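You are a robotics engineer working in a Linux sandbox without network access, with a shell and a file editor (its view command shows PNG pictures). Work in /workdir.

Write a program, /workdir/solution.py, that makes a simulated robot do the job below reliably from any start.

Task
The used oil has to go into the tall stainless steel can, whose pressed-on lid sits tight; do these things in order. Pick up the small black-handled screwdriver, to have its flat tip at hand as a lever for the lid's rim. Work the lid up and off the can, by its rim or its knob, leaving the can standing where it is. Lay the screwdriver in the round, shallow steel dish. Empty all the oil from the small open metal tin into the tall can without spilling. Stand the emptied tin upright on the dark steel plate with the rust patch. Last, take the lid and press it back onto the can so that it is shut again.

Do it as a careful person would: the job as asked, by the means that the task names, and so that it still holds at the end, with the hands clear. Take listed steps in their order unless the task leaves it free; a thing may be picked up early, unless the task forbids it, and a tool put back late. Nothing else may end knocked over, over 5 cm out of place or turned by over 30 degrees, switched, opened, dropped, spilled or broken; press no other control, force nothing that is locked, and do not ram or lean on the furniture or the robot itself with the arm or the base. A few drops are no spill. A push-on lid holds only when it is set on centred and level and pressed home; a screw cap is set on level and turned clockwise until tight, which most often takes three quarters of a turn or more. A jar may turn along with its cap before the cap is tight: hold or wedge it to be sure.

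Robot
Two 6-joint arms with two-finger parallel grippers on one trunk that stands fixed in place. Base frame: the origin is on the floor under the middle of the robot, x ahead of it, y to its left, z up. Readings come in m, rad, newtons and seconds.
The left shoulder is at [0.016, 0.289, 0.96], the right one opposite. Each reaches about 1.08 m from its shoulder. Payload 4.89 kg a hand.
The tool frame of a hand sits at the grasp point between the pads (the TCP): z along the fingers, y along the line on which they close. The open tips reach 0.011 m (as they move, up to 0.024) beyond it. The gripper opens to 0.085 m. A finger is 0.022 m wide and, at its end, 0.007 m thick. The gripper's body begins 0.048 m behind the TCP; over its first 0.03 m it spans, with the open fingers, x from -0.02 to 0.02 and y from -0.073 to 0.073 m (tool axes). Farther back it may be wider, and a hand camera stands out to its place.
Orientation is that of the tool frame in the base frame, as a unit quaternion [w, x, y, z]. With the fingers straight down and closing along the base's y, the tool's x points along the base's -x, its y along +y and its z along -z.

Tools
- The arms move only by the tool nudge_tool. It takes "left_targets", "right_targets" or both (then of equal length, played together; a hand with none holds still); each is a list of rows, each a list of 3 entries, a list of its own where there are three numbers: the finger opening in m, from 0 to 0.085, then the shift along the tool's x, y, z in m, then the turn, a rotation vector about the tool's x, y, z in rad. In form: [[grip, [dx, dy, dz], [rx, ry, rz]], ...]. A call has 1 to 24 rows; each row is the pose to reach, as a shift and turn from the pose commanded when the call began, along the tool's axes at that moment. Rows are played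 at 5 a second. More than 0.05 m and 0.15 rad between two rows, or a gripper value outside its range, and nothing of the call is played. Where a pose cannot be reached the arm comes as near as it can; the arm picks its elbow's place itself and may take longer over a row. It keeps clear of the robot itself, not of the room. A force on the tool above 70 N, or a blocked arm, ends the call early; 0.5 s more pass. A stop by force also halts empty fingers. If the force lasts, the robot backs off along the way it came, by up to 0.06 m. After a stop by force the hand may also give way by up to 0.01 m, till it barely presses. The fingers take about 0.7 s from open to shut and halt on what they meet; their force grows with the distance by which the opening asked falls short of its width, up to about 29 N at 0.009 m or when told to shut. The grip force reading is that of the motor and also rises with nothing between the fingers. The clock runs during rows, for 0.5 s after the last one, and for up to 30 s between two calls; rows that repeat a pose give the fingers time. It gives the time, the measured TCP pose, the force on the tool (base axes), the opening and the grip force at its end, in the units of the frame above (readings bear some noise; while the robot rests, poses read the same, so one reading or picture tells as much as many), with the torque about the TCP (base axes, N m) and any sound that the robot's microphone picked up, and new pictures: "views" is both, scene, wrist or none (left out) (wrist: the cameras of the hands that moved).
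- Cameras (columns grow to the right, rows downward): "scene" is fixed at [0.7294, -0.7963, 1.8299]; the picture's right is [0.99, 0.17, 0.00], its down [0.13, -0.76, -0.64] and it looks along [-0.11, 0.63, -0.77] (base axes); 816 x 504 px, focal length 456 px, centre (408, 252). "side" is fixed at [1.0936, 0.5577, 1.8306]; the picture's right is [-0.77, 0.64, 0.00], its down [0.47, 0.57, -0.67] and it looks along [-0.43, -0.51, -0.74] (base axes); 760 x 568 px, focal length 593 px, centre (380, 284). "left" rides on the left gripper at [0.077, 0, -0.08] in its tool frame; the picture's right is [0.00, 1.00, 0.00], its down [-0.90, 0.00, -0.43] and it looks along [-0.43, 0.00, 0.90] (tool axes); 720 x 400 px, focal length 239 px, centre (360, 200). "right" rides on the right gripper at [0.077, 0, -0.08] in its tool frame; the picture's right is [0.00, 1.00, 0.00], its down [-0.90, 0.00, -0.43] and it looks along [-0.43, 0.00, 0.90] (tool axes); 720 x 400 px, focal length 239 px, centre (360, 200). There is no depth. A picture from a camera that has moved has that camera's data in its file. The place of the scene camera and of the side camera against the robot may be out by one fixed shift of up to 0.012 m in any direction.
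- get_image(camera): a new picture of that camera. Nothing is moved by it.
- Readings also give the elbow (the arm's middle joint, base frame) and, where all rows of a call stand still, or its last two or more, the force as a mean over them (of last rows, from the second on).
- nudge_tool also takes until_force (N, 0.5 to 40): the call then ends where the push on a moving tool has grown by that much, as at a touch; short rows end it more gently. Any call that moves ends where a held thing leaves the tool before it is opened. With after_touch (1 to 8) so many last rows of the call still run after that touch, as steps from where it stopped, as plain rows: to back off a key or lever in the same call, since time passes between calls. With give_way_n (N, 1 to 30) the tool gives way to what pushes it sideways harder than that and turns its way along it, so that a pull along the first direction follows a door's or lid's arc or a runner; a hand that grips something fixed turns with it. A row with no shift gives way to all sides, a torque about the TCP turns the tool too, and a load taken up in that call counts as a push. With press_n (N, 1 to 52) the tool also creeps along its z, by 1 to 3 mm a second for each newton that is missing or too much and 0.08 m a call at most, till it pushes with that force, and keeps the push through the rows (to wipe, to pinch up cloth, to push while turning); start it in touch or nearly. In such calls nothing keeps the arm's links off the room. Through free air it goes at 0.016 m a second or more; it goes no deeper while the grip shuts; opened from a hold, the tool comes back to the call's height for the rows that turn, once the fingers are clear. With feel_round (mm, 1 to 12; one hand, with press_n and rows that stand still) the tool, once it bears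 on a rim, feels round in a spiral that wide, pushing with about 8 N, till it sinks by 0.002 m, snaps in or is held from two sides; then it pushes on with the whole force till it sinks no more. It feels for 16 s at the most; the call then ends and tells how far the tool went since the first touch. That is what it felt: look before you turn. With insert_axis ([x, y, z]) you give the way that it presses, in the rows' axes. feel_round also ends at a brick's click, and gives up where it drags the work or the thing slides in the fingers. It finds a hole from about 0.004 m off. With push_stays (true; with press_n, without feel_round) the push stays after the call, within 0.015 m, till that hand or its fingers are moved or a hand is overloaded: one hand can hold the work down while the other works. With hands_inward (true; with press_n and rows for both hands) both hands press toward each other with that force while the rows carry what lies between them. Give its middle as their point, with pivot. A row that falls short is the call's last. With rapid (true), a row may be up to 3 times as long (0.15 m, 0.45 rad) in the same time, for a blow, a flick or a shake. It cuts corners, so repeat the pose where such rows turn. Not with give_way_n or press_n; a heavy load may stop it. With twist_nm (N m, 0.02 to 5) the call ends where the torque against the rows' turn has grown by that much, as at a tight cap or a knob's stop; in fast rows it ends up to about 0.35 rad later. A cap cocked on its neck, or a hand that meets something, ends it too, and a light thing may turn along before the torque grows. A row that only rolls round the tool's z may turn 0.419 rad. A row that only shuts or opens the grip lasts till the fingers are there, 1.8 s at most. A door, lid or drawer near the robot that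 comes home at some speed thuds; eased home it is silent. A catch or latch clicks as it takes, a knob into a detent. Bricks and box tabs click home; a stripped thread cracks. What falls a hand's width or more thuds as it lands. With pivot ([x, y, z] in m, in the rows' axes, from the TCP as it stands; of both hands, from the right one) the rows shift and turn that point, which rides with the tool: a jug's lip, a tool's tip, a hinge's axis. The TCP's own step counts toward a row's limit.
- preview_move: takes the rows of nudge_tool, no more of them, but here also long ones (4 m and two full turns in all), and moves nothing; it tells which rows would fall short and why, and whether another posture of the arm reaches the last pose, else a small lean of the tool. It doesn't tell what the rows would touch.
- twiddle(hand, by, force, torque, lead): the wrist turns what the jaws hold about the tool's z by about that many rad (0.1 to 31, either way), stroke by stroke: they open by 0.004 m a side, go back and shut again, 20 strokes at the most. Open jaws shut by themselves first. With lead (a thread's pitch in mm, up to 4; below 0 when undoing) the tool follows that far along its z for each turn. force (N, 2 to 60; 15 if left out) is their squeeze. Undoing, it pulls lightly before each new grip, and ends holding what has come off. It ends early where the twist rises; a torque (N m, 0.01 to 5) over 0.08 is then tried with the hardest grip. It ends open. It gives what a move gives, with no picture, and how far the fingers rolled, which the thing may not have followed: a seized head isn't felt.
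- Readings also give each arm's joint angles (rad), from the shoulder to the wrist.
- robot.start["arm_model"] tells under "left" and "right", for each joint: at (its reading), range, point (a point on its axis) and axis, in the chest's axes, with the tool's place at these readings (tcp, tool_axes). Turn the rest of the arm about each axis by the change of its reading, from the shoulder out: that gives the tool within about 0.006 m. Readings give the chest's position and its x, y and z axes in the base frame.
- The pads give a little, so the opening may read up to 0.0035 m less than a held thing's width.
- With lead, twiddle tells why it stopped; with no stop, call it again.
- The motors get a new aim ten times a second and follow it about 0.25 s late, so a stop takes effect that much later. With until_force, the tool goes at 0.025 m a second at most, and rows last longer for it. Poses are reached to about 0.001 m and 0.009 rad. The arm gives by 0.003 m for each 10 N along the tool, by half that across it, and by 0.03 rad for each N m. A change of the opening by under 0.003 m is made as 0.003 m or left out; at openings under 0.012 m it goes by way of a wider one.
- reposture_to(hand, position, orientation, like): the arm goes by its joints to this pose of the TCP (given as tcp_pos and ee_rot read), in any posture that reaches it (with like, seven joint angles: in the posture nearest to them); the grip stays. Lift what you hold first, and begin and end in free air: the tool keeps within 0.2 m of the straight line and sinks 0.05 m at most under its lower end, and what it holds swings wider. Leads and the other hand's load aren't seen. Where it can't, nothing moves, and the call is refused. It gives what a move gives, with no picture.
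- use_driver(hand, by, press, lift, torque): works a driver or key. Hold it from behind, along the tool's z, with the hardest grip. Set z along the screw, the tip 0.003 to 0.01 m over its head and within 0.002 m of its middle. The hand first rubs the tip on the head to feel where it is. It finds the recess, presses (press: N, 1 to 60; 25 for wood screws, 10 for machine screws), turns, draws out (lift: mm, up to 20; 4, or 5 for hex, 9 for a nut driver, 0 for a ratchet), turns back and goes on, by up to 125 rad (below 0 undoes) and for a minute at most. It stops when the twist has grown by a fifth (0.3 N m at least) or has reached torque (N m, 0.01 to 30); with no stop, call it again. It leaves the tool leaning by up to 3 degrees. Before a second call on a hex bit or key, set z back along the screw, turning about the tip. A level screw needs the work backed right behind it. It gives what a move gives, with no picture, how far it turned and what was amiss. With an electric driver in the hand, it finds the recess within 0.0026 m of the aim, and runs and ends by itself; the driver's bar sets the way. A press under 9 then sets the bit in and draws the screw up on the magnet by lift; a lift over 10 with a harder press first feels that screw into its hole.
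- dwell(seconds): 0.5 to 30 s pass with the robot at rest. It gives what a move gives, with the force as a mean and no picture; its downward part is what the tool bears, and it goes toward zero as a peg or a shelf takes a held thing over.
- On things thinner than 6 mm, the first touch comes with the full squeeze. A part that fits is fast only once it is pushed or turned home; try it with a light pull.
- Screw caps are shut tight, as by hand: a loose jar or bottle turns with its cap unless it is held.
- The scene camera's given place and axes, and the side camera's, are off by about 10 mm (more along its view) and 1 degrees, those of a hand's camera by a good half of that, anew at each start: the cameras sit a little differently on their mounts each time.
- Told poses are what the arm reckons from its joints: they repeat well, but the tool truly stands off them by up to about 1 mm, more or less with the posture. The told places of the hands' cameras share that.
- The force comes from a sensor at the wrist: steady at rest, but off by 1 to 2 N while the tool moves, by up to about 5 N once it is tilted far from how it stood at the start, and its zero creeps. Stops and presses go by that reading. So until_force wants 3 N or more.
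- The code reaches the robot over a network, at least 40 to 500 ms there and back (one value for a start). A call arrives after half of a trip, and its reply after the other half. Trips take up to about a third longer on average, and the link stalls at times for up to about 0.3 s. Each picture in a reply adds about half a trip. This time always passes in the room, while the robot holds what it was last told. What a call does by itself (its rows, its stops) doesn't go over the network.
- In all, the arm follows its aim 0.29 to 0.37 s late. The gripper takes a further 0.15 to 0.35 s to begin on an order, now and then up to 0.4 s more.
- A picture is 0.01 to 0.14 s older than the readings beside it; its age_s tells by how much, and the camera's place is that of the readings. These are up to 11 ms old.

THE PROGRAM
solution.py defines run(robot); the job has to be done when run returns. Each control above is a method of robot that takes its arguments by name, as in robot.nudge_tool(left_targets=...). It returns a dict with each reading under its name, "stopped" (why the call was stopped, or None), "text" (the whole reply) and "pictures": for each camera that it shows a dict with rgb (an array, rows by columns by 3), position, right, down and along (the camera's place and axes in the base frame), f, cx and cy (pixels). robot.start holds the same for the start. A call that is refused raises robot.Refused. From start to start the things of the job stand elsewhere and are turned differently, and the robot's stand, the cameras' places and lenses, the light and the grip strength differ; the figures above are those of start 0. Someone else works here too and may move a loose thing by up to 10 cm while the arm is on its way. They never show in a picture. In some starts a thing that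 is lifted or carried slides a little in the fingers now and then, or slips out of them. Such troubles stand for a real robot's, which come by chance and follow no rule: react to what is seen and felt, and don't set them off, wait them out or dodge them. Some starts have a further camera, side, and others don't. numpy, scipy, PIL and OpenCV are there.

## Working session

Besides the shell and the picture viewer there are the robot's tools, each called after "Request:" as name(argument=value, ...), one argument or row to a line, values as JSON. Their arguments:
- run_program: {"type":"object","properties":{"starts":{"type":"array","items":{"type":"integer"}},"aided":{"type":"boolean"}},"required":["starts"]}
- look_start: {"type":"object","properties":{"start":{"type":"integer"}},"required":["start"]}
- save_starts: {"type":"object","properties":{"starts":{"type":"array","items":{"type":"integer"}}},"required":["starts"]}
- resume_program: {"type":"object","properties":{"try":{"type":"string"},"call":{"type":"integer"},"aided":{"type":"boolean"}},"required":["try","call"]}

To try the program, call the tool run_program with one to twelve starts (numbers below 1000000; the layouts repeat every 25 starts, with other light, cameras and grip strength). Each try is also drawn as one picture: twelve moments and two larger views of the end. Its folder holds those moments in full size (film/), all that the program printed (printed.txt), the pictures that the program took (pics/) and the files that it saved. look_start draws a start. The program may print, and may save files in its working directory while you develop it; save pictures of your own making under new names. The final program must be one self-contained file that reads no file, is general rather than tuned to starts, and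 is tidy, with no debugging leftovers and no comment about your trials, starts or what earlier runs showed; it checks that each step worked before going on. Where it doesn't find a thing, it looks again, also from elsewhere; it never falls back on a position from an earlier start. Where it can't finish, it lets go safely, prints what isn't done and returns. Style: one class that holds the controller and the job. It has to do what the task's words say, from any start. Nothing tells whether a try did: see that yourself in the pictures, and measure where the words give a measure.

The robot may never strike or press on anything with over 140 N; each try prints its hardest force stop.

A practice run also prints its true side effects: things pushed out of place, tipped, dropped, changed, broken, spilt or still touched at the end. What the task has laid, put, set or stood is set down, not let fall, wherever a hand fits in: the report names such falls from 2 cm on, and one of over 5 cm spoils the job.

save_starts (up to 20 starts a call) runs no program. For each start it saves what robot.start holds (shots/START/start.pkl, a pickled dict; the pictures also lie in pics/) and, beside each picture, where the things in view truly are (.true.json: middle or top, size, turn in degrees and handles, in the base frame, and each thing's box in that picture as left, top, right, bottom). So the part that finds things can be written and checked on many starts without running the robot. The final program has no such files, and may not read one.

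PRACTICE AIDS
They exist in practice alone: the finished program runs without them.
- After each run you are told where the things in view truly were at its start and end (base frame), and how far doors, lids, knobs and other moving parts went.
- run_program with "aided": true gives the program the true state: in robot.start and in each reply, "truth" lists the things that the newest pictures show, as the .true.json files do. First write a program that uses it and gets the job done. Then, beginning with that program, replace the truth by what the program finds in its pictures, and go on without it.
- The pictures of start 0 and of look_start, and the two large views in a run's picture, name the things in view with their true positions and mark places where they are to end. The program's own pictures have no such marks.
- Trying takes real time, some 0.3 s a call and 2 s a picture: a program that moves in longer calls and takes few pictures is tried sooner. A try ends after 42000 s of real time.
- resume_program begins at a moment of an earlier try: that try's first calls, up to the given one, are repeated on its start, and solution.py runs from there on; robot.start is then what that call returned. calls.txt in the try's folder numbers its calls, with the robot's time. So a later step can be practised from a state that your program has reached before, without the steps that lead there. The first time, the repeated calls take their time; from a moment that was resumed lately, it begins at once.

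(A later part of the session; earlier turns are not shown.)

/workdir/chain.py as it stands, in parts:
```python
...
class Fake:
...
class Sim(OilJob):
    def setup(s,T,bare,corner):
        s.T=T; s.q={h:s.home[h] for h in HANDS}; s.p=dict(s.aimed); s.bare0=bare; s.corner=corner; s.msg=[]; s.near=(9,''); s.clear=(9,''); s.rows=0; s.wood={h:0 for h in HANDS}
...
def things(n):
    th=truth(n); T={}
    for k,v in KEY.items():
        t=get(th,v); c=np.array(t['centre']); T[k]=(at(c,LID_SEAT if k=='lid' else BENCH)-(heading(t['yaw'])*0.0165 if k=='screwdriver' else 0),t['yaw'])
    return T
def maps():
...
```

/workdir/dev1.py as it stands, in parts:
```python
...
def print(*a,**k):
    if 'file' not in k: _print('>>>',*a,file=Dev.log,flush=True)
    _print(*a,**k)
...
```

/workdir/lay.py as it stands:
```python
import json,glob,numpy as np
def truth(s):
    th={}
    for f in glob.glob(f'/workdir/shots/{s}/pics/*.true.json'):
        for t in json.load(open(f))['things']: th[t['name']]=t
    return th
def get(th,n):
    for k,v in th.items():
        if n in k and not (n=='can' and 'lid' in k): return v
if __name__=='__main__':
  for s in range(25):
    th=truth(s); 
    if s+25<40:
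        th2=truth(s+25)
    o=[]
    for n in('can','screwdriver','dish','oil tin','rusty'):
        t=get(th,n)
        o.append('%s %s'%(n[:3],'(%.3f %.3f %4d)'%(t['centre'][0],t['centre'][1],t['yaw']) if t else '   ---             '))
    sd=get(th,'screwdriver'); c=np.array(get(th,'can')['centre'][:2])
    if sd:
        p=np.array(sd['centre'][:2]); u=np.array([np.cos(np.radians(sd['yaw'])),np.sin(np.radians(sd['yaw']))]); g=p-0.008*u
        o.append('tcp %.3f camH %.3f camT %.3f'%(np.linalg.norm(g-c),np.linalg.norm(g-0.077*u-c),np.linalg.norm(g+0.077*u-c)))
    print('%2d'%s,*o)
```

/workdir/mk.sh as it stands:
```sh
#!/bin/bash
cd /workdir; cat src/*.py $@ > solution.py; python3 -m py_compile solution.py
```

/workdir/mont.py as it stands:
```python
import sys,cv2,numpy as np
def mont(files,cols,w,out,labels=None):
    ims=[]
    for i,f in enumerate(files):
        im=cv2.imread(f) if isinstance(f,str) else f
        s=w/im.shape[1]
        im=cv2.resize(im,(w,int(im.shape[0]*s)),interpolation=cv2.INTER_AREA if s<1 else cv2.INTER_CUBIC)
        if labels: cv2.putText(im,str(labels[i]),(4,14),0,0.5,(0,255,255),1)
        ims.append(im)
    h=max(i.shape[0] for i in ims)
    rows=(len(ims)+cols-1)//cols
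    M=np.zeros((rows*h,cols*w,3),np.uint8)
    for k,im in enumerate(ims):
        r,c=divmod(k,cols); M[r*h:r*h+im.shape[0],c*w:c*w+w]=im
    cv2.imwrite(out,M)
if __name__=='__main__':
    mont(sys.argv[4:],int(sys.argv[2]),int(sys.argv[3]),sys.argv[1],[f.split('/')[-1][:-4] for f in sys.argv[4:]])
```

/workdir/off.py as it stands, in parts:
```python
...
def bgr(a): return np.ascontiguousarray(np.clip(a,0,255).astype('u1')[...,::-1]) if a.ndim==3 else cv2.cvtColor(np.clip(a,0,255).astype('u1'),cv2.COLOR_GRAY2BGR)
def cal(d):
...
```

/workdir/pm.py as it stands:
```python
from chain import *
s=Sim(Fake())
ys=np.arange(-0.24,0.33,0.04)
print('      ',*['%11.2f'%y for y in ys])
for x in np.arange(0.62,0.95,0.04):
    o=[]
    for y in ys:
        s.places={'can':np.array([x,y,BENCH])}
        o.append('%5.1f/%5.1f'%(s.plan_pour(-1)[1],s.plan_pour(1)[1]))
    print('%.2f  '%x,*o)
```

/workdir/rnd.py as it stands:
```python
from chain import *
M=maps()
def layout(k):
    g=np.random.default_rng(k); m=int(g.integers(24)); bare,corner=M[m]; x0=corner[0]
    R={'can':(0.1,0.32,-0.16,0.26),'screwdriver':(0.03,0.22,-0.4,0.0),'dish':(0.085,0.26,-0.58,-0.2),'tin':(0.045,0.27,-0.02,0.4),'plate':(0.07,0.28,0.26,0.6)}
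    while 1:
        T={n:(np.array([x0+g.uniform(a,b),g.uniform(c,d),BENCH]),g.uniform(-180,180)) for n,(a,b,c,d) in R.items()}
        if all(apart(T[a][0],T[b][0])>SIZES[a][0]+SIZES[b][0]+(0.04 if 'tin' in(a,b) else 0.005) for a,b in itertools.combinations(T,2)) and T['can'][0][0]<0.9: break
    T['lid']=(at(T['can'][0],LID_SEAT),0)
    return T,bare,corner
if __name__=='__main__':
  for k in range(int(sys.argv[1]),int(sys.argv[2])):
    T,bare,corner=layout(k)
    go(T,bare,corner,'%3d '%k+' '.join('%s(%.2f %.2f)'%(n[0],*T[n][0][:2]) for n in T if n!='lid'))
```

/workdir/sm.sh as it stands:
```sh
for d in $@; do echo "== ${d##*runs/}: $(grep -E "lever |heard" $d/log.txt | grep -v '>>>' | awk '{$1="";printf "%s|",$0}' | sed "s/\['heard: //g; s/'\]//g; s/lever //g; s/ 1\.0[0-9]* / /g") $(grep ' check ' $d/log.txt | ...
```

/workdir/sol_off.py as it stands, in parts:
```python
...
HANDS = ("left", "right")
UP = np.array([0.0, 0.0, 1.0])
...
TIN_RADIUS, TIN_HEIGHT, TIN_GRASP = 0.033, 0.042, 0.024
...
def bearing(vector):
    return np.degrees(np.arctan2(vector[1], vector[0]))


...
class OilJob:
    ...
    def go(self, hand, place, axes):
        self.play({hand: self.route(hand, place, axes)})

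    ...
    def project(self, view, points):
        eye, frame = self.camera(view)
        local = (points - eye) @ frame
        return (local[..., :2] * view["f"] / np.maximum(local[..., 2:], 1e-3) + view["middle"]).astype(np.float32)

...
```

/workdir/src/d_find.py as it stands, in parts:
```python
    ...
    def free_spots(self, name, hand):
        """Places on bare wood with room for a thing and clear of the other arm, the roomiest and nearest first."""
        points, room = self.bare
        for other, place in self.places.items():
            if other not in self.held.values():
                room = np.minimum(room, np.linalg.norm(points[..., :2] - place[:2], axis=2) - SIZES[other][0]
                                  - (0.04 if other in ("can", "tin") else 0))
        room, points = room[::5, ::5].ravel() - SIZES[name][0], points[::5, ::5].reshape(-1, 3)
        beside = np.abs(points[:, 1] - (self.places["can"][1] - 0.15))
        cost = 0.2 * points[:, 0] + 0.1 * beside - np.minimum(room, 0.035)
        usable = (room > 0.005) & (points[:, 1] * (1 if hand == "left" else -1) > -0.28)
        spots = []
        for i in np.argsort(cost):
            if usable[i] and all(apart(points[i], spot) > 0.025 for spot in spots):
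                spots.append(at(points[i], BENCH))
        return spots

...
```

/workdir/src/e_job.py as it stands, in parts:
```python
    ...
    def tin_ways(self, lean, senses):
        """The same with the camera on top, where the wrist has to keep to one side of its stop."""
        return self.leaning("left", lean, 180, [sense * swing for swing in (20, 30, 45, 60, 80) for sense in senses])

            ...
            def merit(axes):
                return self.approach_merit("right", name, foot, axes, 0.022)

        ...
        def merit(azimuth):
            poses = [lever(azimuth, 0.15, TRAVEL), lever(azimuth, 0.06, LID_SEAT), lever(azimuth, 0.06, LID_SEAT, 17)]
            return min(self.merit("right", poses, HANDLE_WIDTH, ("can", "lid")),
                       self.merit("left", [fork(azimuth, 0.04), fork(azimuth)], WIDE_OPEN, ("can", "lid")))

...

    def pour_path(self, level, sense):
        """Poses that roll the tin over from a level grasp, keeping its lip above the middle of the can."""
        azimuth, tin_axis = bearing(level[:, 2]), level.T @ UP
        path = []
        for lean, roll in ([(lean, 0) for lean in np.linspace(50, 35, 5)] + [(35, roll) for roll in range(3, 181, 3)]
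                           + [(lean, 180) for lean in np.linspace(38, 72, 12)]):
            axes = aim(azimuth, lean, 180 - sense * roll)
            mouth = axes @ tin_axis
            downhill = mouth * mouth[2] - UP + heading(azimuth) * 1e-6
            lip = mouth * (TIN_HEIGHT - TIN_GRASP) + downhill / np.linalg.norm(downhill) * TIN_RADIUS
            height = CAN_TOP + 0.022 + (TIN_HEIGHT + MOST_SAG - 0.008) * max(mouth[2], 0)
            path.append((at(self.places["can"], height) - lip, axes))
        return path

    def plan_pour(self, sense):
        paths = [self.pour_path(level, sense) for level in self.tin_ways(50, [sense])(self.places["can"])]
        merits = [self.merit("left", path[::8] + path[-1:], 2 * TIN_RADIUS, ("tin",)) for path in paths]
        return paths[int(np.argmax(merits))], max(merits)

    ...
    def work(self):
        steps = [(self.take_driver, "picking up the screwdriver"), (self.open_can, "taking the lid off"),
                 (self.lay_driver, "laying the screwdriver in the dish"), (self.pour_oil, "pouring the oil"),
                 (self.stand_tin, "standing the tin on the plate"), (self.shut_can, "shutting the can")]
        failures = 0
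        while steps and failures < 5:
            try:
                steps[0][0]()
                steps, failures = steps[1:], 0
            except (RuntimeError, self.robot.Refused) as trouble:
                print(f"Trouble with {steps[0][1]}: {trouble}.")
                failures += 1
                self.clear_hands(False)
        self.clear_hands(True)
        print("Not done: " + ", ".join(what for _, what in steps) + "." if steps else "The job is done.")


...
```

```bash
cd /workdir && python3 - <<'E'
def sub(f,a,b):
    t=open(f).read(); assert t.count(a)==1,(f,a,t.count(a)); open(f,'w').write(t.replace(a,b))
f='src/e_job.py'
sub(f,'''    def pour_path(self, level, sense):
        """Poses that roll the tin over from a level grasp, keeping its lip above the middle of the can."""
        azimuth, tin_axis = bearing(level[:, 2]), level.T @ UP
        path = []
        for lean, roll in ([(lean, 0) for lean in np.linspace(50, 35, 5)] + [(35, roll) for roll in range(3, 181, 3)]
                           + [(lean, 180) for lean in np.linspace(38, 72, 12)]):
''','''    def pour_path(self, level, sense, slant):
        """Poses that roll the tin over from a level grasp, keeping its lip above the middle of the can."""
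        azimuth, tin_axis = bearing(level[:, 2]), level.T @ UP
        path = []
        for lean, roll in zip(np.r_[np.linspace(50, slant, 5), [slant] * 60, np.linspace(slant + 3, 72, 12)],
                              np.r_[[0] * 5, 3:181:3, [180] * 12]):
''')
sub(f,'''        paths = [self.pour_path(level, sense) for level in self.tin_ways(50, [sense])(self.places["can"])]
        merits = [self.merit("left", path[::8] + path[-1:], 2 * TIN_RADIUS, ("tin",)) for path in paths]
''','''        """The best path for rolling the tin over in this sense, and its merit."""
        paths = [self.pour_path(level, sense, slant) for slant in (35, 42, 49)
                 for level in self.tin_ways(50, [sense])(self.places["can"])]
        merits = [self.merit("left", path[::8] + path[-1:], 2 * TIN_RADIUS, ("tin",)) for path in paths]
''')
E
python3 pm.py | cut -c1-130
sed -i "s/'can':(0.1,0.32,-0.16,0.26)/'can':(0.09,0.26,-0.16,0.26)/; s/'tin':(0.045,0.27,-0.02,0.4)/'tin':(0.04,0.23,-0.02,0.4)/; s/'dish':(0.085,0.26/'dish':(0.07,0.23/; s/'plate':(0.07,0.28/'plate':(0.05,0.24/" rnd.py
(python3 rnd.py 0 80 > /tmp/r1.txt 2>&1 & python3 rnd.py 80 160 > /tmp/r2.txt 2>&1; wait); cat /tmp/r1.txt /tmp/r2.txt | grep -v '| $' | sed 's/rows.*s | / | /; s/| Not done.*//; s/Trouble with/T/g' | cut -c1-300; cat /tmp/r[12].txt | awk '{print $15,$16,$1}' | sort -n | head -5; cat /tmp/r[12].txt | awk '{print $18,$19,$20,$1}' | sort -n | head -12
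```

```text
             -0.24       -0.20       -0.16       -0.12       -0.08       -0.04        0.00        0.04        0.08        0.12    
0.62     1.0/  1.0   1.0/  1.0   1.0/  1.0   1.0/  1.0   1.0/  1.0   1.0/  1.0   1.0/  1.0   1.0/  1.0   1.0/  1.0   1.0/  1.0   1
0.66     1.0/  1.0   1.0/  1.0   1.0/  1.0   1.0/  1.0   1.0/  1.0   1.0/  1.0   1.0/  1.0   1.0/  1.0   1.0/  1.0   1.0/  1.0   1
0.70     1.0/  1.0   1.0/  1.0   1.0/  1.0   1.0/  1.0   1.0/  1.0   1.0/  1.0   1.0/  1.0   1.0/  1.0   1.0/  1.0   1.0/  1.0   1
0.74     1.0/  0.9   1.0/  1.0   1.0/  1.0   1.0/  1.0   1.0/  1.0   1.0/  1.0   1.0/  1.0   1.0/  1.0   1.0/  1.0   1.0/  1.0   1
0.78     0.9/  0.3   1.0/  0.9   1.0/  1.0   1.0/  1.0   1.0/  1.0   1.0/  1.0   1.0/  1.0   1.0/  1.0   1.0/  1.0   1.0/  1.0   1
0.82    -1.0/ -1.0   0.9/  0.3   1.0/  0.9   1.0/  1.0   1.0/  1.0   1.0/  1.0   1.0/  1.0   1.0/  1.0   1.0/  1.0   1.0/  1.0   1
0.86    -1.0/ -1.0  -1.0/ -1.0   0.4/  0.0   0.9/  0.5   1.0/  0.9   1.0/  1.0   1.0/  1.0   1.0/  1.0   1.0/  1.0   1.0/  1.0   1
0.90    -1.0/ -1.0  -1.0/ -1.0  -1.0/ -1.0  -1.0/ -1.0   0.9/  0.3   1.0/  0.9   1.0/  1.0   1.0/  1.0   1.0/  1.0   1.0/  1.0   1
0.94    -1.0/ -1.0  -1.0/ -1.0  -1.0/ -1.0  -1.0/ -1.0  -1.0/ -1.0  -1.0/ -1.0   0.9/  0.3   1.0/  0.9   1.0/  0.9   1.0/  1.0   1
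 12 c(0.90 -0.12) s(0.69 -0.40) d(0.87 -0.32) t(0.69 0.33) p(0.86 0.43)  | T pouring the oil: there is no safe way to look at the tin. 
 14 c(0.70 0.14) s(0.70 -0.18) d(0.74 -0.40) t(0.73 0.01) p(0.74 0.40)  | tight take the tin 0.44
 18 c(0.86 -0.04) s(0.86 -0.17) d(0.81 -0.40) t(0.75 0.29) p(0.87 0.58)  | off-path pry_lid right 8
 27 c(0.85 0.25) s(0.87 -0.09) d(0.85 -0.50) t(0.78 0.08) p(0.83 0.56)  | off-path take right 16 | off-path pry_lid right 14
 33 c(0.87 -0.15) s(0.76 -0.24) d(0.87 -0.47) t(0.76 0.07) p(0.75 0.53)  | T pouring the oil: there is no safe way to look at the tin. 
 57 c(0.65 -0.05) s(0.68 -0.26) d(0.78 -0.36) t(0.72 0.08) p(0.76 0.52)  | tight take the tin 0.17
 67 c(0.67 0.17) s(0.61 -0.21) d(0.65 -0.54) t(0.76 0.05) p(0.64 0.53)  | T pouring the oil: there is no safe way to take the tin. 
 96 c(0.82 0.04) s(0.77 -0.20) d(0.67 -0.44) t(0.66 0.06) p(0.77 0.33)  | tight reach the plate 0.46
110 c(0.84 -0.08) s(0.72 -0.22) d(0.81 -0.54) t(0.70 0.22) p(0.73 0.57)  | off-path set_down left 1 | off-path shut_can left 1
118 c(0.73 0.01) s(0.65 -0.09) d(0.74 -0.44) t(0.76 0.25) p(0.77 0.45)  | tight take the screwdriver 0.41
134 c(0.70 0.17) s(0.60 -0.14) d(0.78 -0.41) t(0.74 0.04) p(0.66 0.54)  | tight take the tin 0.46
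142 c(0.76 0.11) s(0.82 -0.04) d(0.76 -0.45) t(0.79 0.32) p(0.82 0.51)  | off-path pry_lid right 1
0.012 look_at 30
0.066 shut_can 77
0.103 shut_can 34
0.121 look_at 22
0.121 look_at 37
0.002 pry_lid right 30
0.004 look_at left 57
0.005 take right 118
0.005 take right 136
0.008 set_down right 71
0.011 take left 134
0.011 take left 14
0.011 take right 82
0.012 take right 143
0.013 take right 119
0.013 take right 130
0.013 take right 135
```

```bash
cd /workdir && grep -hE '^ (30|77|34|22|57|71) ' /tmp/r1.txt; cat > dbg.py <<'E'
from rnd import *
k=int(sys.argv[1]); T,bare,corner=layout(k)
op=Sim.play
def play(s,paths,**kw):
    n0,c0=s.near,s.clear; p0={h:s.p[h][0] for h in HANDS}; r=op(s,paths,**kw)
    if (s.near!=n0 and s.near[0]<0.1) or (s.clear!=c0 and s.clear[0]<0.012): print(s.near,s.clear,{h:(p0[h].round(2),s.p[h][0].round(2),s.p[h][1][:,2].round(2),s.q[h].round(1)) for h in HANDS})
    return r
Sim.play=play
s=go(T,bare,corner,'')
E
for k in 30 77 57 71; do python3 dbg.py $k; done
```

```text
 22 c(0.76 -0.13) s(0.76 -0.37) d(0.63 -0.48) t(0.74 0.01) p(0.71 0.33) rows 819 near 0.121 look_at clr 0.016 take left 1s | 
 30 c(0.71 -0.15) s(0.76 -0.01) d(0.78 -0.52) t(0.67 0.35) p(0.74 0.53) rows 1002 near 0.012 look_at clr 0.002 pry_lid right 2s | 
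 34 c(0.71 0.09) s(0.64 -0.24) d(0.65 -0.39) t(0.60 0.23) p(0.68 0.37) rows 813 near 0.103 shut_can clr 0.016 take left 1s | 
 57 c(0.65 -0.05) s(0.68 -0.26) d(0.78 -0.36) t(0.72 0.08) p(0.76 0.52) rows 855 near 0.185 look_at clr 0.004 look_at left 1s | tight take the tin 0.17
 71 c(0.79 -0.07) s(0.79 -0.19) d(0.73 -0.32) t(0.65 0.18) p(0.70 0.47) rows 921 near 0.186 look_at clr 0.008 set_down right 2s | 
 77 c(0.74 -0.06) s(0.64 -0.24) d(0.64 -0.44) t(0.74 0.23) p(0.67 0.56) rows 807 near 0.066 shut_can clr 0.016 take left 1s | 
(np.float64(0.012), 'play') (np.float64(0.013), 'play right') {'left': (array([0.5, 0.4, 1.2]), array([0.5, 0.4, 1.2]), array([ 0.71,  0.  , -0.71]), array([-0.4, -0.6,  2.2,  2.3,  1.3, -2.9])), 'right': (array([ 0.75, -0.01,  0.96]), array([0.67, 0.17, 0.96]), array([ 0.55, -0.57, -0.61]), array([ 0.8,  1.1,  0.6,  1.6,  2.5, -1.8]))}
(np.float64(0.012), 'play') (np.float64(0.002), 'play right') {'left': (array([0.5, 0.4, 1.2]), array([0.5, 0.4, 1.2]), array([ 0.71,  0.  , -0.71]), array([-0.4, -0.6,  2.2,  2.3,  1.3, -2.9])), 'right': (array([0.68, 0.16, 0.96]), array([ 0.8 , -0.33,  1.15]), array([ 0.77,  0.49, -0.42]), array([-0.3,  0.3,  1.8,  3. ,  0.8, -1.9]))}
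 rows 1772 near 0.012 play clr 0.002 play right 3s | Trouble with shutting the can: the lid did not go home. | Not done: shutting the can.
(np.float64(0.066), 'play') (np.float64(0.022), 'play left') {'left': (array([ 0.71, -0.26,  0.98]), array([ 0.73, -0.05,  1.13]), array([ 0.58, -0.41, -0.71]), array([ 0.4,  0.5,  1.4,  2.6,  1.4, -0.1])), 'right': (array([ 0.48, -0.42,  1.22]), array([ 0.48, -0.42,  1.22]), array([ 0.34, -0.  , -0.94]), array([-0.4, -0.4,  1.8,  1.7,  1.4, -0.4]))}
 rows 1531 near 0.066 play clr 0.022 play left 2s | Trouble with shutting the can: the lid did not go home. | Not done: shutting the can.
(np.float64(0.103), 'play') (np.float64(0.004), 'play left') {'left': (array([0.72, 0.08, 0.9 ]), array([ 0.52, -0.03,  1.15]), array([ 0.76, -0.11, -0.64]), array([ 0.7,  0.1,  1.8,  2.7,  2. , -2.7])), 'right': (array([ 0.48, -0.42,  1.22]), array([ 0.48, -0.42,  1.22]), array([ 0.34,  0.  , -0.94]), array([-0.4, -0.4,  1.8,  1.7,  1.4, -0.4]))}
 rows 1585 near 0.103 play clr 0.004 play left 2s | tight take the tin 0.17 | Trouble with shutting the can: the lid did not go home. | Not done: shutting the can.
(np.float64(0.229), 'play') (np.float64(0.008), 'play right') {'left': (array([0.5, 0.4, 1.2]), array([0.5, 0.4, 1.2]), array([ 0.71,  0.  , -0.71]), array([-0.4, -0.6,  2.2,  2.3,  1.3, -2.9])), 'right': (array([ 0.79, -0.19,  0.96]), array([ 0.65, -0.18,  0.96]), array([ 0.35,  0.14, -0.93]), array([ 0.1,  0.3,  1.9,  2.6,  1.5, -0.7]))}
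 rows 1623 near 0.103 play clr 0.008 play right 3s | Trouble with shutting the can: the lid did not go home. | Not done: shutting the can.
```

```bash
cd /workdir && python3 - <<'E'
def sub(f,a,b):
    t=open(f).read(); assert t.count(a)==1,(f,a,t.count(a)); open(f,'w').write(t.replace(a,b))
sub('src/d_find.py','''(points[:, 1] * (1 if hand == "left" else -1) > -0.28)''','''(points[:, 1] > -0.25 if hand == "left" else points[:, 1] < 0.05)''')
E
cat > sp.py <<'E'
from chain import *
M=maps()
for n in M:
    s=Sim(Fake()); T=things(n); s.setup(T,*M[n]); s.bare=M[n][0]; s.places={k:v[0] for k,v in T.items()}; s.held={'left':'lid','right':'screwdriver'}
    sp=s.free_spots('lid','left'); print(n,len(sp),sp[0][:2].round(2),'can',s.places['can'][:2].round(2),'tin',s.places['tin'][:2].round(2),len(s.free_spots('screwdriver','right')))
E
python3 sp.py; python3 chain.py | grep -v '| $'; ./mk.sh dev1.py
```

```text
5 24 [0.82 0.04] can [ 0.65 -0.09] tin [0.67 0.13] 54
3 33 [ 0.66 -0.18] can [0.71 0.01] tin [0.62 0.23] 62
23 23 [ 0.72 -0.18] can [ 0.79 -0.  ] tin [0.64 0.07] 31
22 38 [0.8  0.06] can [ 0.82 -0.13] tin [0.63 0.1 ] 16
21 34 [ 0.86 -0.08] can [0.81 0.12] tin [0.72 0.24] 33
20 13 [0.7  0.54] can [0.78 0.07] tin [0.75 0.21] 21
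19 7 [0.68 0.2 ] can [0.75 0.03] tin [0.82 0.27] 8
11 36 [ 0.84 -0.18] can [ 0.74 -0.02] tin [0.7  0.15] 15
7 22 [ 0.78 -0.22] can [ 0.74 -0.02] tin [0.76 0.19] 30
2 20 [ 0.7  -0.08] can [0.8 0.1] tin [0.73 0.28] 48
18 16 [ 0.64 -0.12] can [0.76 0.04] tin [0.61 0.07] 31
17 29 [ 0.62 -0.2 ] can [ 0.77 -0.03] tin [0.59 0.01] 15
16 28 [ 0.64 -0.22] can [0.72 0.07] tin [0.59 0.32] 33
15 12 [ 0.7  -0.22] can [ 0.78 -0.04] tin [0.65 0.18] 25
14 32 [ 0.74 -0.1 ] can [0.88 0.04] tin [0.72 0.07] 51
9 21 [ 0.76 -0.22] can [0.8  0.02] tin [0.73 0.19] 26
8 14 [0.64 0.24] can [0.79 0.12] tin [0.6  0.04] 30
6 35 [ 0.78 -0.12] can [0.73 0.11] tin [0.69 0.38] 42
4 28 [ 0.62 -0.14] can [0.71 0.24] tin [0.62 0.04] 35
13 24 [ 0.78 -0.2 ] can [ 0.77 -0.01] tin [0.65 0.2 ] 19
12 22 [ 0.84 -0.2 ] can [ 0.79 -0.  ] tin [0.71 0.21] 34
10 24 [0.68 0.02] can [0.8  0.16] tin [0.64 0.25] 33
1 36 [ 0.72 -0.24] can [0.69 0.02] tin [0.58 0.17] 49
0 27 [ 0.82 -0.2 ] can [0.85 0.01] tin [0.72 0.2 ] 27
[0, 1, 2, 3, 4, 5, 6, 7, 8, 9, 10, 11, 12, 13, 14, 15, 16, 17, 18, 19, 20, 21, 22, 23]
```

Request:
run_program(
  starts=[21,22,5,24,41,42,43,44],
  aided=true,
)

```text
start 21: the program ran to its end; ended at 393 s after 170 calls; force stops 0; side effects: none; picture: runs/040_start21/film.png
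truly, at the start (base frame, m): small screwdriver middle [0.73, -0.107, 0.886], turned 168.0 degrees; stainless rag can middle [0.81, 0.115, 0.971], turned 100.0 degrees; steel parts dish middle [0.817, -0.452, 0.901], turned 104.0 degrees; open oil tin middle [0.715, 0.241, 0.901], turned -66.0 degrees; rusty steel plate middle [0.843, 0.368, 0.885], turned -71.0 degrees; rag can lid middle [0.81, 0.115, 1.064], turned 100.0 degrees
truly, at the end (base frame, m): small screwdriver middle [0.817, -0.451, 0.9], turned -3.0 degrees; stainless rag can middle [0.814, 0.114, 0.971], turned 105.0 degrees; steel parts dish middle [0.817, -0.452, 0.901], turned 104.0 degrees; open oil tin middle [0.838, 0.371, 0.911], turned -48.0 degrees; rusty steel plate middle [0.843, 0.368, 0.885], turned -71.0 degrees; rag can lid middle [0.814, 0.114, 1.064], turned 113.0 degrees; aluminium workpiece middle [0.63, -0.715, 1.023], turned -90.0 degrees; vice handle middle [0.524, -0.713, 0.933], turned to -39.4 degrees (shut 0.0, open 360.0); vice jaw middle [0.618, -0.713, 0.955], slid to -0.0004 (shut -0.036, open 0.07); vice tommy bar middle [0.521, -0.67, 0.882], slid to -0.0 (shut 0.0, open 0.132)
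truly, parts that move: vice jaw slides from -36 (shut) to 70 (open) mm: -0.4 at the start, -0.4 to -0.4 on the way, -0.4 at the end; vice handle turns from 0 (shut) to 360 (open) degrees: -39.4 at the start, -39.4 to -39.4 on the way, -39.4 at the end; vice tommy bar slides from 0 (shut) to 132 (open) mm: -0 at the start, -0 to -0 on the way, -0 at the end
Trouble with shutting the can: the lid slipped out of the left hand.
The job is done.

start 22: the program ran to its end; ended at 361 s after 155 calls; force stops 0; side effects: none; picture: runs/040_start22/film.png
truly, at the start (base frame, m): small screwdriver middle [0.699, -0.319, 0.886], turned 138.0 degrees; stainless rag can middle [0.816, -0.134, 0.971], turned 76.0 degrees; steel parts dish middle [0.713, -0.461, 0.901], turned 84.0 degrees; open oil tin middle [0.633, 0.1, 0.901], turned -111.0 degrees; rusty steel plate middle [0.77, 0.338, 0.885], turned 170.0 degrees; rag can lid middle [0.816, -0.134, 1.064], turned 76.0 degrees
truly, at the end (base frame, m): small screwdriver middle [0.71, -0.461, 0.9], turned -4.0 degrees; stainless rag can middle [0.815, -0.137, 0.971], turned 81.0 degrees; steel parts dish middle [0.713, -0.461, 0.901], turned 84.0 degrees; open oil tin middle [0.764, 0.341, 0.911], turned -79.0 degrees; rusty steel plate middle [0.77, 0.338, 0.885], turned 170.0 degrees; rag can lid middle [0.815, -0.137, 1.064], turned 43.0 degrees; aluminium workpiece middle [0.58, -0.765, 1.023], turned -90.0 degrees; vice jaw middle [0.568, -0.762, 0.955], slid to -0.0004 (shut -0.036, open 0.07); vice handle middle [0.474, -0.762, 0.933], turned to -39.4 degrees (shut 0.0, open 360.0)
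truly, parts that move: vice jaw slides from -36 (shut) to 70 (open) mm: -0.4 at the start, -0.4 to -0.4 on the way, -0.4 at the end; vice handle turns from 0 (shut) to 360 (open) degrees: -39.4 at the start, -39.4 to -39.4 on the way, -39.4 at the end; vice tommy bar slides from 0 (shut) to 132 (open) mm: -0 at the start, -0 to -0 on the way, -0 at the end
The job is done.

start 5: the program ran to its end; ended at 357 s after 154 calls; force stops 0; side effects: none; picture: runs/040_start5/film.png
truly, at the start (base frame, m): small screwdriver middle [0.578, -0.289, 0.886], turned -85.0 degrees; stainless rag can middle [0.649, -0.092, 0.971], turned 47.0 degrees; steel parts dish middle [0.686, -0.28, 0.901], turned 81.0 degrees; open oil tin middle [0.674, 0.133, 0.901], turned 49.0 degrees; rusty steel plate middle [0.624, 0.413, 0.885], turned 42.0 degrees; rag can lid middle [0.649, -0.092, 1.064], turned 47.0 degrees
truly, at the end (base frame, m): small screwdriver middle [0.685, -0.282, 0.9], turned 13.0 degrees; stainless rag can middle [0.649, -0.096, 0.971], turned 44.0 degrees; steel parts dish middle [0.686, -0.28, 0.901], turned 81.0 degrees; open oil tin middle [0.623, 0.412, 0.911], turned 73.0 degrees; rusty steel plate middle [0.624, 0.413, 0.885], turned 42.0 degrees; rag can lid middle [0.649, -0.096, 1.064], turned 69.0 degrees; aluminium workpiece middle [0.53, -0.815, 1.023], turned -90.0 degrees
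The job is done.

start 24: the program ran to its end; ended at 308 s after 154 calls; force stops 0; side effects: none; picture: runs/040_start24/film.png
truly, at the start (base frame, m): small screwdriver middle [0.648, -0.086, 0.886], turned 116.0 degrees; stainless rag can middle [0.804, 0.091, 0.971], turned 78.0 degrees; steel parts dish middle [0.62, -0.516, 0.901], turned 86.0 degrees; open oil tin middle [0.602, 0.088, 0.901], turned 156.0 degrees; rusty steel plate middle [0.604, 0.451, 0.885], turned 57.0 degrees; rag can lid middle [0.804, 0.091, 1.064], turned 78.0 degrees
truly, at the end (base frame, m): small screwdriver middle [0.619, -0.515, 0.9], turned -10.0 degrees; stainless rag can middle [0.807, 0.091, 0.971], turned 80.0 degrees; steel parts dish middle [0.62, -0.516, 0.901], turned 86.0 degrees; open oil tin middle [0.603, 0.451, 0.911], turned -169.0 degrees; rusty steel plate middle [0.604, 0.451, 0.885], turned 57.0 degrees; rag can lid middle [0.807, 0.091, 1.064], turned 80.0 degrees; aluminium workpiece middle [0.53, -0.765, 1.023], turned -90.0 degrees; vice jaw middle [0.518, -0.763, 0.955], slid to -0.0004 (shut -0.036, open 0.07)
truly, parts that move: vice jaw slides from -36 (shut) to 70 (open) mm: -0.4 at the start, -0.4 to -0.4 on the way, -0.4 at the end; lamp lower arm turns from -10 (shut) to 14 (open) degrees: -0 at the start, -0 to -0 on the way, -0 at the end; vice handle turns from 0 (shut) to 360 (open) degrees: -39.4 at the start, -39.4 to -39.4 on the way, -39.4 at the end; vice tommy bar slides from 0 (shut) to 132 (open) mm: -0 at the start, -0 to -0 on the way, -0 at the end
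The job is done.

start 41: the program ran to its end; ended at 383 s after 181 calls; force stops 0; side effects: none; picture: runs/040_start41/film.png
truly, at the start (base frame, m): small screwdriver middle [0.684, -0.093, 0.886], turned 40.0 degrees; stainless rag can middle [0.72, 0.07, 0.971], turned 97.0 degrees; steel parts dish middle [0.728, -0.388, 0.901], turned -32.0 degrees; open oil tin middle [0.587, 0.318, 0.901], turned 152.0 degrees; rusty steel plate middle [0.609, 0.523, 0.885], turned 51.0 degrees; rag can lid middle [0.72, 0.07, 1.064], turned 97.0 degrees
truly, at the end (base frame, m): small screwdriver middle [0.729, -0.388, 0.9], turned 3.0 degrees; stainless rag can middle [0.724, 0.072, 0.971], turned 104.0 degrees; steel parts dish middle [0.728, -0.388, 0.901], turned -32.0 degrees; open oil tin middle [0.609, 0.523, 0.911], turned 171.0 degrees; rusty steel plate middle [0.609, 0.523, 0.885], turned 51.0 degrees; rag can lid middle [0.724, 0.072, 1.064], turned 107.0 degrees; aluminium workpiece middle [0.53, -0.765, 1.023], turned -90.0 degrees; vice jaw middle [0.518, -0.763, 0.955], slid to -0.0004 (shut -0.036, open 0.07); vice handle middle [0.424, -0.762, 0.933], turned to -39.4 degrees (shut 0.0, open 360.0)
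truly, parts that move: vice jaw slides from -36 (shut) to 70 (open) mm: -0.4 at the start, -0.4 to -0.4 on the way, -0.4 at the end; lamp lower arm turns from -10 (shut) to 14 (open) degrees: -0 at the start, -0 to -0 on the way, -0 at the end; vice handle turns from 0 (shut) to 360 (open) degrees: -39.4 at the start, -39.4 to -39.4 on the way, -39.4 at the end
Trouble with shutting the can: the lid did not go home.
The job is done.

start 42: the program ran to its end; ended at 332 s after 155 calls; force stops 0; side effects: none; picture: runs/040_start42/film.png
truly, at the start (base frame, m): small screwdriver middle [0.718, -0.194, 0.886], turned -36.0 degrees; stainless rag can middle [0.768, -0.029, 0.971], turned -2.0 degrees; steel parts dish middle [0.718, -0.378, 0.901], turned -38.0 degrees; open oil tin middle [0.593, 0.006, 0.901], turned 120.0 degrees; rusty steel plate middle [0.672, 0.283, 0.885], turned -121.0 degrees; rag can lid middle [0.768, -0.029, 1.064], turned -2.0 degrees
truly, at the end (base frame, m): small screwdriver middle [0.72, -0.378, 0.9], turned 4.0 degrees; stainless rag can middle [0.771, -0.029, 0.971], turned 1.0 degrees; steel parts dish middle [0.718, -0.378, 0.901], turned -38.0 degrees; open oil tin middle [0.672, 0.284, 0.911], turned 147.0 degrees; rusty steel plate middle [0.672, 0.283, 0.885], turned -121.0 degrees; rag can lid middle [0.771, -0.029, 1.064], turned 1.0 degrees; aluminium workpiece middle [0.53, -0.765, 1.023], turned -90.0 degrees; vice jaw middle [0.518, -0.763, 0.955], slid to -0.0004 (shut -0.036, open 0.07)
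truly, parts that move: lamp lower arm turns from -10 (shut) to 14 (open) degrees: -0 at the start, -0 to -0 on the way, -0 at the end; vice jaw slides from -36 (shut) to 70 (open) mm: -0.4 at the start, -0.4 to -0.4 on the way, -0.4 at the end
The job is done.

start 43: the program ran to its end; ended at 382 s after 159 calls; force stops 0; side effects: none; picture: runs/040_start43/film.png
truly, at the start (base frame, m): small screwdriver middle [0.727, -0.24, 0.886], turned -60.0 degrees; stainless rag can middle [0.759, 0.044, 0.971], turned -136.0 degrees; steel parts dish middle [0.693, -0.472, 0.901], turned 91.0 degrees; open oil tin middle [0.612, 0.069, 0.901], turned -157.0 degrees; rusty steel plate middle [0.701, 0.337, 0.885], turned 8.0 degrees; rag can lid middle [0.759, 0.044, 1.064], turned -136.0 degrees
truly, at the end (base frame, m): small screwdriver middle [0.693, -0.472, 0.9], turned -5.0 degrees; stainless rag can middle [0.759, 0.043, 0.971], turned -136.0 degrees; steel parts dish middle [0.693, -0.472, 0.901], turned 91.0 degrees; open oil tin middle [0.699, 0.337, 0.911], turned -130.0 degrees; rusty steel plate middle [0.701, 0.337, 0.885], turned 8.0 degrees; rag can lid middle [0.759, 0.043, 1.064], turned -133.0 degrees; aluminium workpiece middle [0.53, -0.815, 1.023], turned -90.0 degrees
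truly, parts that move: vice jaw slides from -36 (shut) to 70 (open) mm: -0.4 at the start, -0.4 to -0.4 on the way, -0.4 at the end
The job is done.

start 44: the program ran to its end; ended at 430 s after 182 calls; force stops 0; side effects: none; picture: runs/040_start44/film.png
truly, at the start (base frame, m): small screwdriver middle [0.701, -0.125, 0.886], turned -35.0 degrees; stainless rag can middle [0.751, 0.034, 0.971], turned 83.0 degrees; steel parts dish middle [0.776, -0.362, 0.901], turned 78.0 degrees; open oil tin middle [0.817, 0.271, 0.901], turned -15.0 degrees; rusty steel plate middle [0.731, 0.574, 0.885], turned 77.0 degrees; rag can lid middle [0.751, 0.034, 1.064], turned 83.0 degrees
truly, at the end (base frame, m): small screwdriver middle [0.722, -0.368, 0.934], turned -139.0 degrees; stainless rag can middle [0.754, 0.031, 0.971], turned 82.0 degrees; steel parts dish middle [0.776, -0.362, 0.901], turned 78.0 degrees; open oil tin middle [0.731, 0.573, 0.911], turned 38.0 degrees; rusty steel plate middle [0.731, 0.574, 0.885], turned 77.0 degrees; rag can lid middle [0.754, 0.031, 1.064], turned 78.0 degrees; aluminium workpiece middle [0.58, -0.715, 1.023], turned -90.0 degrees; vice jaw middle [0.568, -0.713, 0.955], slid to -0.0004 (shut -0.036, open 0.07); vice handle middle [0.474, -0.712, 0.933], turned to -39.4 degrees (shut 0.0, open 360.0); vice tommy bar middle [0.471, -0.67, 0.882], slid to -0.0 (shut 0.0, open 0.132)
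truly, parts that move: vice jaw slides from -36 (shut) to 70 (open) mm: -0.4 at the start, -0.4 to -0.4 on the way, -0.4 at the end; vice handle turns from 0 (shut) to 360 (open) degrees: -39.4 at the start, -39.4 to -39.4 on the way, -39.4 at the end; vice tommy bar slides from 0 (shut) to 132 (open) mm: -0 at the start, -0 to -0 on the way, -0 at the end
Trouble with laying the screwdriver in the dish: the screwdriver slipped out of the right hand.
Trouble with standing the tin on the plate: the tin slipped out of the left hand.
The job is done.
```

```bash
cd /workdir; bash sm.sh runs/040*; grep -v ' r u' runs/040_start44/log.txt | cut -c1-150 | sed -n '14,80p' | grep -v '^left_\|^right_'; echo; grep -v ' r u' runs/040_start41/log.txt | tail -22 | cut -c1-150;  grep -v ' r u' runs/040_start21/log.txt | grep -v '^left_\|^right_' | tail -30 | cut -c1-150
```

```text
== 040_start21:  120 1| pop| snap| lid 0.18/0.09 dish 0.65/0.18 tin 0.61/0.25 can 0.58/0.28 plate 0.19/0.13 lid 0.22/0.06 lid 0.18/0.06  392.5s
327.7     STOP stopped in row 5 (left hand): the held thing left the tool; the commanded pose is now the measured one
>>> Trouble with shutting the can: the lid slipped out of the left hand.
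== 040_start22:  120 1| pop| snap| lid 0.18/0.08 dish 0.65/0.17 tin 0.68/0.21 can 0.67/0.51 plate 0.21/0.13 lid 0.23/0.10  361.1s
== 040_start24:  120 1| pop| snap| lid 0.30/0.12 dish 0.62/0.19 tin 0.56/0.26 can 0.50/0.17 plate 0.42/0.27 lid 0.22/0.09  308.4s
== 040_start41:  120 1| pop| snap| lid 0.27/0.09 dish 0.65/0.18 tin 0.78/0.32 can 0.64/0.42 plate 0.35/0.19 lid 0.34/0.10 lid 0.37/0.10  382.8s
>>> Trouble with shutting the can: the lid did not go home.
== 040_start42:  120 1| pop| snap| lid 0.27/0.09 dish 0.61/0.16 tin 0.65/0.23 can 0.57/0.41 plate 0.27/0.15 lid 0.38/0.10  331.5s
== 040_start43:  120 1| pop| snap| lid 0.28/0.12 dish 0.63/0.16 tin 0.72/0.22 can 0.58/0.33 plate 0.22/0.17 lid 0.27/0.08  382.0s
== 040_start44:  120 1| pop| thud| thud| snap| lid 0.25/0.08 tin 0.64/0.37 can 0.56/0.36 tin 0.76/0.24 plate 0.26/0.21 lid 0.28/0.09  429.9s
158.6     STOP stopped in row 13 (right hand): the held thing left the tool; the commanded pose is now the measured one
>>> Trouble with laying the screwdriver in the dish: the screwdriver slipped out of the right hand.
304.6     STOP stopped in row 5 (left hand): the held thing left the tool; the commanded pose is now the measured one
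>>> Trouble with standing the tin on the plate: the tin slipped out of the left hand.
411.1     STOP stopped in row 2 (left hand): it sank and bears again, or is held from two sides; the commanded pose is now the mea
== 040_start5:  120 1| pop| snap| lid 0.21/0.06 dish 0.53/0.18 tin 0.58/0.24 can 0.58/0.28 plate 0.28/0.15 lid 0.28/0.07  356.9s
132.6     Fz left -2.0
134.7 took lid [0.7461 0.034  1.0942] 0.0228 F0 -2.0
137.4     Fz left -3.2
151.2 let go lid [0.68 0.2  0.88] dz -0.8 [ 0.3 -0.1 -1.7]
158.6     ['heard: thud']
158.6     STOP stopped in row 13 (right hand): the held thing left the tool; the commanded pose is now the measured one
162.0   ERR the screwdriver slipped out of the right hand {'right': (array([ 0.779, -0.363,  1.041]), array([ 0.779, -0.363,  1.041]), array([-0.12,  
162.0 time_s: 162.0
>>> Trouble with laying the screwdriver in the dish: the screwdriver slipped out of the right hand.
171.6 see 14 screwdriver [ 0.7167 -0.3279  0.88  ] 240.0 score 0.08 err [-17.7  29.3] 19
177.6 see 15 screwdriver [ 0.7107 -0.3865  0.88  ] 107.0 score 0.12 err [-23.8 -29.4] -114
183.8 see 16 screwdriver [ 0.7276 -0.3795  0.88  ] 291.0 score 0.29 err [ -6.9 -22.3] 70
183.8 see 16 screwdriver [ 0.7244 -0.3731  0.8935] 292.0 score 0.25 err [-10.1 -15.9] 71
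192.1 see 17 screwdriver [ 0.7359 -0.3076  0.8935] 31.0 score 0.07 err [ 1.4 49.6] 170
192.1 see 17 screwdriver [ 0.74   -0.3052  0.88  ] 218.0 score 0.06 err [ 5.6 52. ] -3
199.2 see 18 screwdriver [ 0.7239 -0.4037  0.8935] 128.0 score 0.06 err [-10.6 -46.5] -93
199.2 see 18 screwdriver [ 0.7245 -0.4073  0.88  ] 128.0 score 0.07 err [ -9.9 -50.1] -93
206.6 see 19 screwdriver [ 0.726  -0.3755  0.8935] 300.0 score 0.32 err [ -8.5 -18.3] 79
220.3 see 20 tin [0.8175 0.2693 0.88  ] 0.0 score 0.61 err [ 0.5 -1.7] 
224.6 check 21 tin 0.64 off 0.37 0.09
229.5     Fz left -1.4
232.1 took tin [0.8176 0.2691 0.9043] 0.0648 F0 -1.4
241.4 see 22 can [0.7525 0.0295 0.88  ] 0.0 score 0.86 err [-0.5 -0.5] 
243.1 oil,wood [0.045 0.008]
248.8 check 24 can 0.56 off 0.36 0.05
281.8 oil,wood [0.    0.125]
297.7 see 26 plate [0.7295 0.5736 0.88  ] 77.0 score 0.62 err [-1.5 -0.4] 
304.6     ['heard: thud']
304.6     STOP stopped in row 5 (left hand): the held thing left the tool; the commanded pose is now the measured one
306.3   ERR the tin slipped out of the left hand {'left': (array([0.729, 0.574, 0.964]), array([0.729, 0.573, 1.007]), array([-0.61,  0.33,  1.99,  3.
306.3 time_s: 306.3
>>> Trouble with standing the tin on the plate: the tin slipped out of the left hand.
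326.5 see 27 tin [0.7227 0.591  0.88  ] 0.0 score 0.68 err [2.7 2. ] 
326.5 see 27 tin [0.7196 0.5889 0.89  ] 0.0 score 0.78 err [-0.4 -0.1] 
330.2 check 28 tin 0.76 off 0.24 0.09

227.1 oil,wood [0.    0.023]
241.5 see 22 plate [0.6081 0.5227 0.88  ] 51.0 score 0.50 err [-0.9 -0.3] 
254.5 let go tin [0.6081 0.5227 0.89  ] dz 1.8 [ 0.7  0.  -2.5]
262.4 check 23 plate 0.35 off 0.19 0.11
262.4 see 23 tin [0.6094 0.5236 0.89  ] 0.0 score 0.76 err [0.4 0.6] 
272.8 see 24 can [0.7228 0.0696 0.88  ] 0.0 score 0.83 err [-0.2  0.6] 
277.2 see 25 lid [ 0.6205 -0.1985  0.88  ] 0.0 score 0.43 err [-0.5  0.5] 
279.9 check 26 lid 0.34 off 0.10 0.04
284.7     Fz left -2.6
286.4 took lid [ 0.6145 -0.1921  0.9311] 0.0223 F0 -2.6
298.4     Fz left -3.5
>>> Trouble with shutting the can: the lid did not go home.
335.3 let go lid [ 0.62 -0.2   0.88] dz 6.0 [ 0.   0.3 -2.7]
342.9 see 27 can [0.724  0.0714 0.88  ] 0.0 score 0.84 err [-1.   0.4] 
347.3 see 28 lid [ 0.6204 -0.201   0.88  ] 0.0 score 0.43 err [-0.6  1. ] 
349.9 check 29 lid 0.37 off 0.10 0.04
354.7     Fz left -2.5
356.6 took lid [ 0.6151 -0.195   0.9317] 0.022 F0 -2.5
368.6     Fz left -3.1
372.9     ['heard: snap']
375.4 let go lid [0.724  0.0714 1.042 ] dz 1.9 [ 0.1 -0.3 -4.9]
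>>> The job is done.
197.1 see 16 tin [0.717  0.2416 0.88  ] 0.0 score 0.48 err [2.  0.6] 
201.0 check 17 tin 0.61 off 0.25 0.09
206.3     Fz left 0.3
208.9 took tin [0.7165 0.2416 0.9036] 0.0648 F0 0.3
215.9 see 18 can [0.8168 0.1144 0.88  ] 0.0 score 0.85 err [0.8 0.4] 
217.9 oil,wood [0.09  0.178]
224.0 check 20 can 0.58 off 0.28 0.07
257.8 oil,wood [0.    0.674]
271.6 see 22 plate [0.8434 0.3683 0.88  ] 109.0 score 0.52 err [0.4 0.3] 
288.4 let go tin [0.8434 0.3683 0.89  ] dz 9.6 [-1.2 -0.2  0.1]
297.4 check 23 plate 0.19 off 0.13 0.03
297.4 see 23 tin [0.8394 0.3712 0.89  ] 0.0 score 0.59 err [1.4 0.2] 
309.0 see 24 can [0.8171 0.1138 0.88  ] 0.0 score 0.84 err [ 1.1 -0.2] 
314.3 see 25 lid [ 0.8402 -0.1992  0.88  ] 0.0 score 0.44 err [ 1.2 -0.2] 
318.6 check 26 lid 0.22 off 0.06 0.03
324.4     Fz left 0.2
326.2 took lid [ 0.8327 -0.1972  0.9309] 0.0224 F0 0.2
327.7     STOP stopped in row 5 (left hand): the held thing left the tool; the commanded pose is now the measured one
329.5   ERR the lid slipped out of the left hand {'left': (array([ 0.832, -0.196,  0.978]), array([ 0.833, -0.197,  0.977]), array([0.58, 1.04, 0.77, 
329.5 time_s: 329.5
>>> Trouble with shutting the can: the lid slipped out of the left hand.
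343.5 see 27 can [0.817  0.1137 0.88  ] 0.0 score 0.85 err [ 1.  -0.3] 
349.4 see 28 lid [ 0.8406 -0.1968  0.88  ] 0.0 score 0.43 err [1.6 0.2] 
353.5 check 29 lid 0.18 off 0.06 0.03
359.3     Fz left 0.2
361.3 took lid [ 0.8324 -0.1941  0.9313] 0.022 F0 0.2
374.8     Fz left -1.3
381.0     ['heard: snap']
384.1 let go lid [0.817  0.1137 1.042 ] dz 4.3 [-1.2  0.2 -2.3]
>>> The job is done.
```

View /workdir/runs/040_start44/film.png

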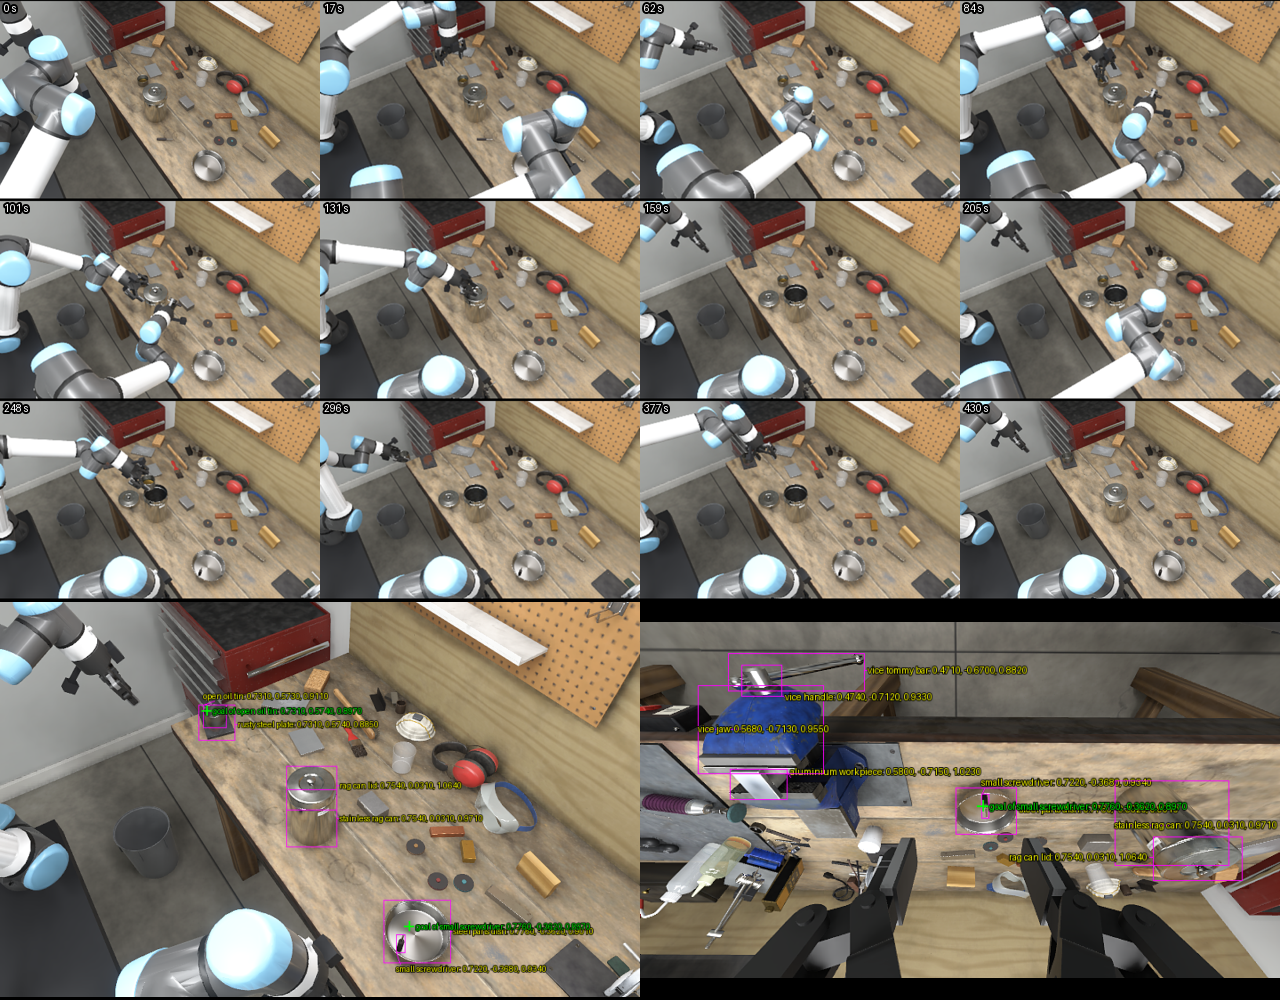

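```bash
cd /workdir && python3 - <<'E'
from off import *
n,s,V,T=cal('runs/040_start44')
ims=[];lab=[]
for i in (14,15,16,17,18,19):
    v=V[i]; p=s.project(v,np.array([0.75,-0.365,0.91])).astype(int); im=bgr(v['rgb']); im=np.pad(im,((100,100),(100,100),(0,0)))
    ims.append(cv2.resize(im[p[1]+10:p[1]+190,p[0]+10:p[0]+190],None,fx=2.5,fy=2.5,interpolation=cv2.INTER_CUBIC)); lab.append(str(i))
print(V[19]['truth']['screwdriver'])
mont(ims,3,450,'v/a.png',lab)
E
sed -n '/^ *7[0-9] /p' runs/040_start44/calls.txt | cut -c1-120 | head -20
```

```text
{'name': 'small screwdriver', 'centre': [0.722, -0.368, 0.934], 'size': [0.081, 0.013, 0.013], 'yaw': -139.0, 'tilt': 90, 'foot_top_z': [0.894, 0.975]}
70 151.2 s nudge_tool
71 153.1 s nudge_tool
72 154.8 s nudge_tool
73 158.6 s nudge_tool
74 162.0 s nudge_tool
75 163.2 s nudge_tool
76 166.7 s nudge_tool
77 170.4 s nudge_tool
78 171.6 s dwell
79 171.9 s get_image
```

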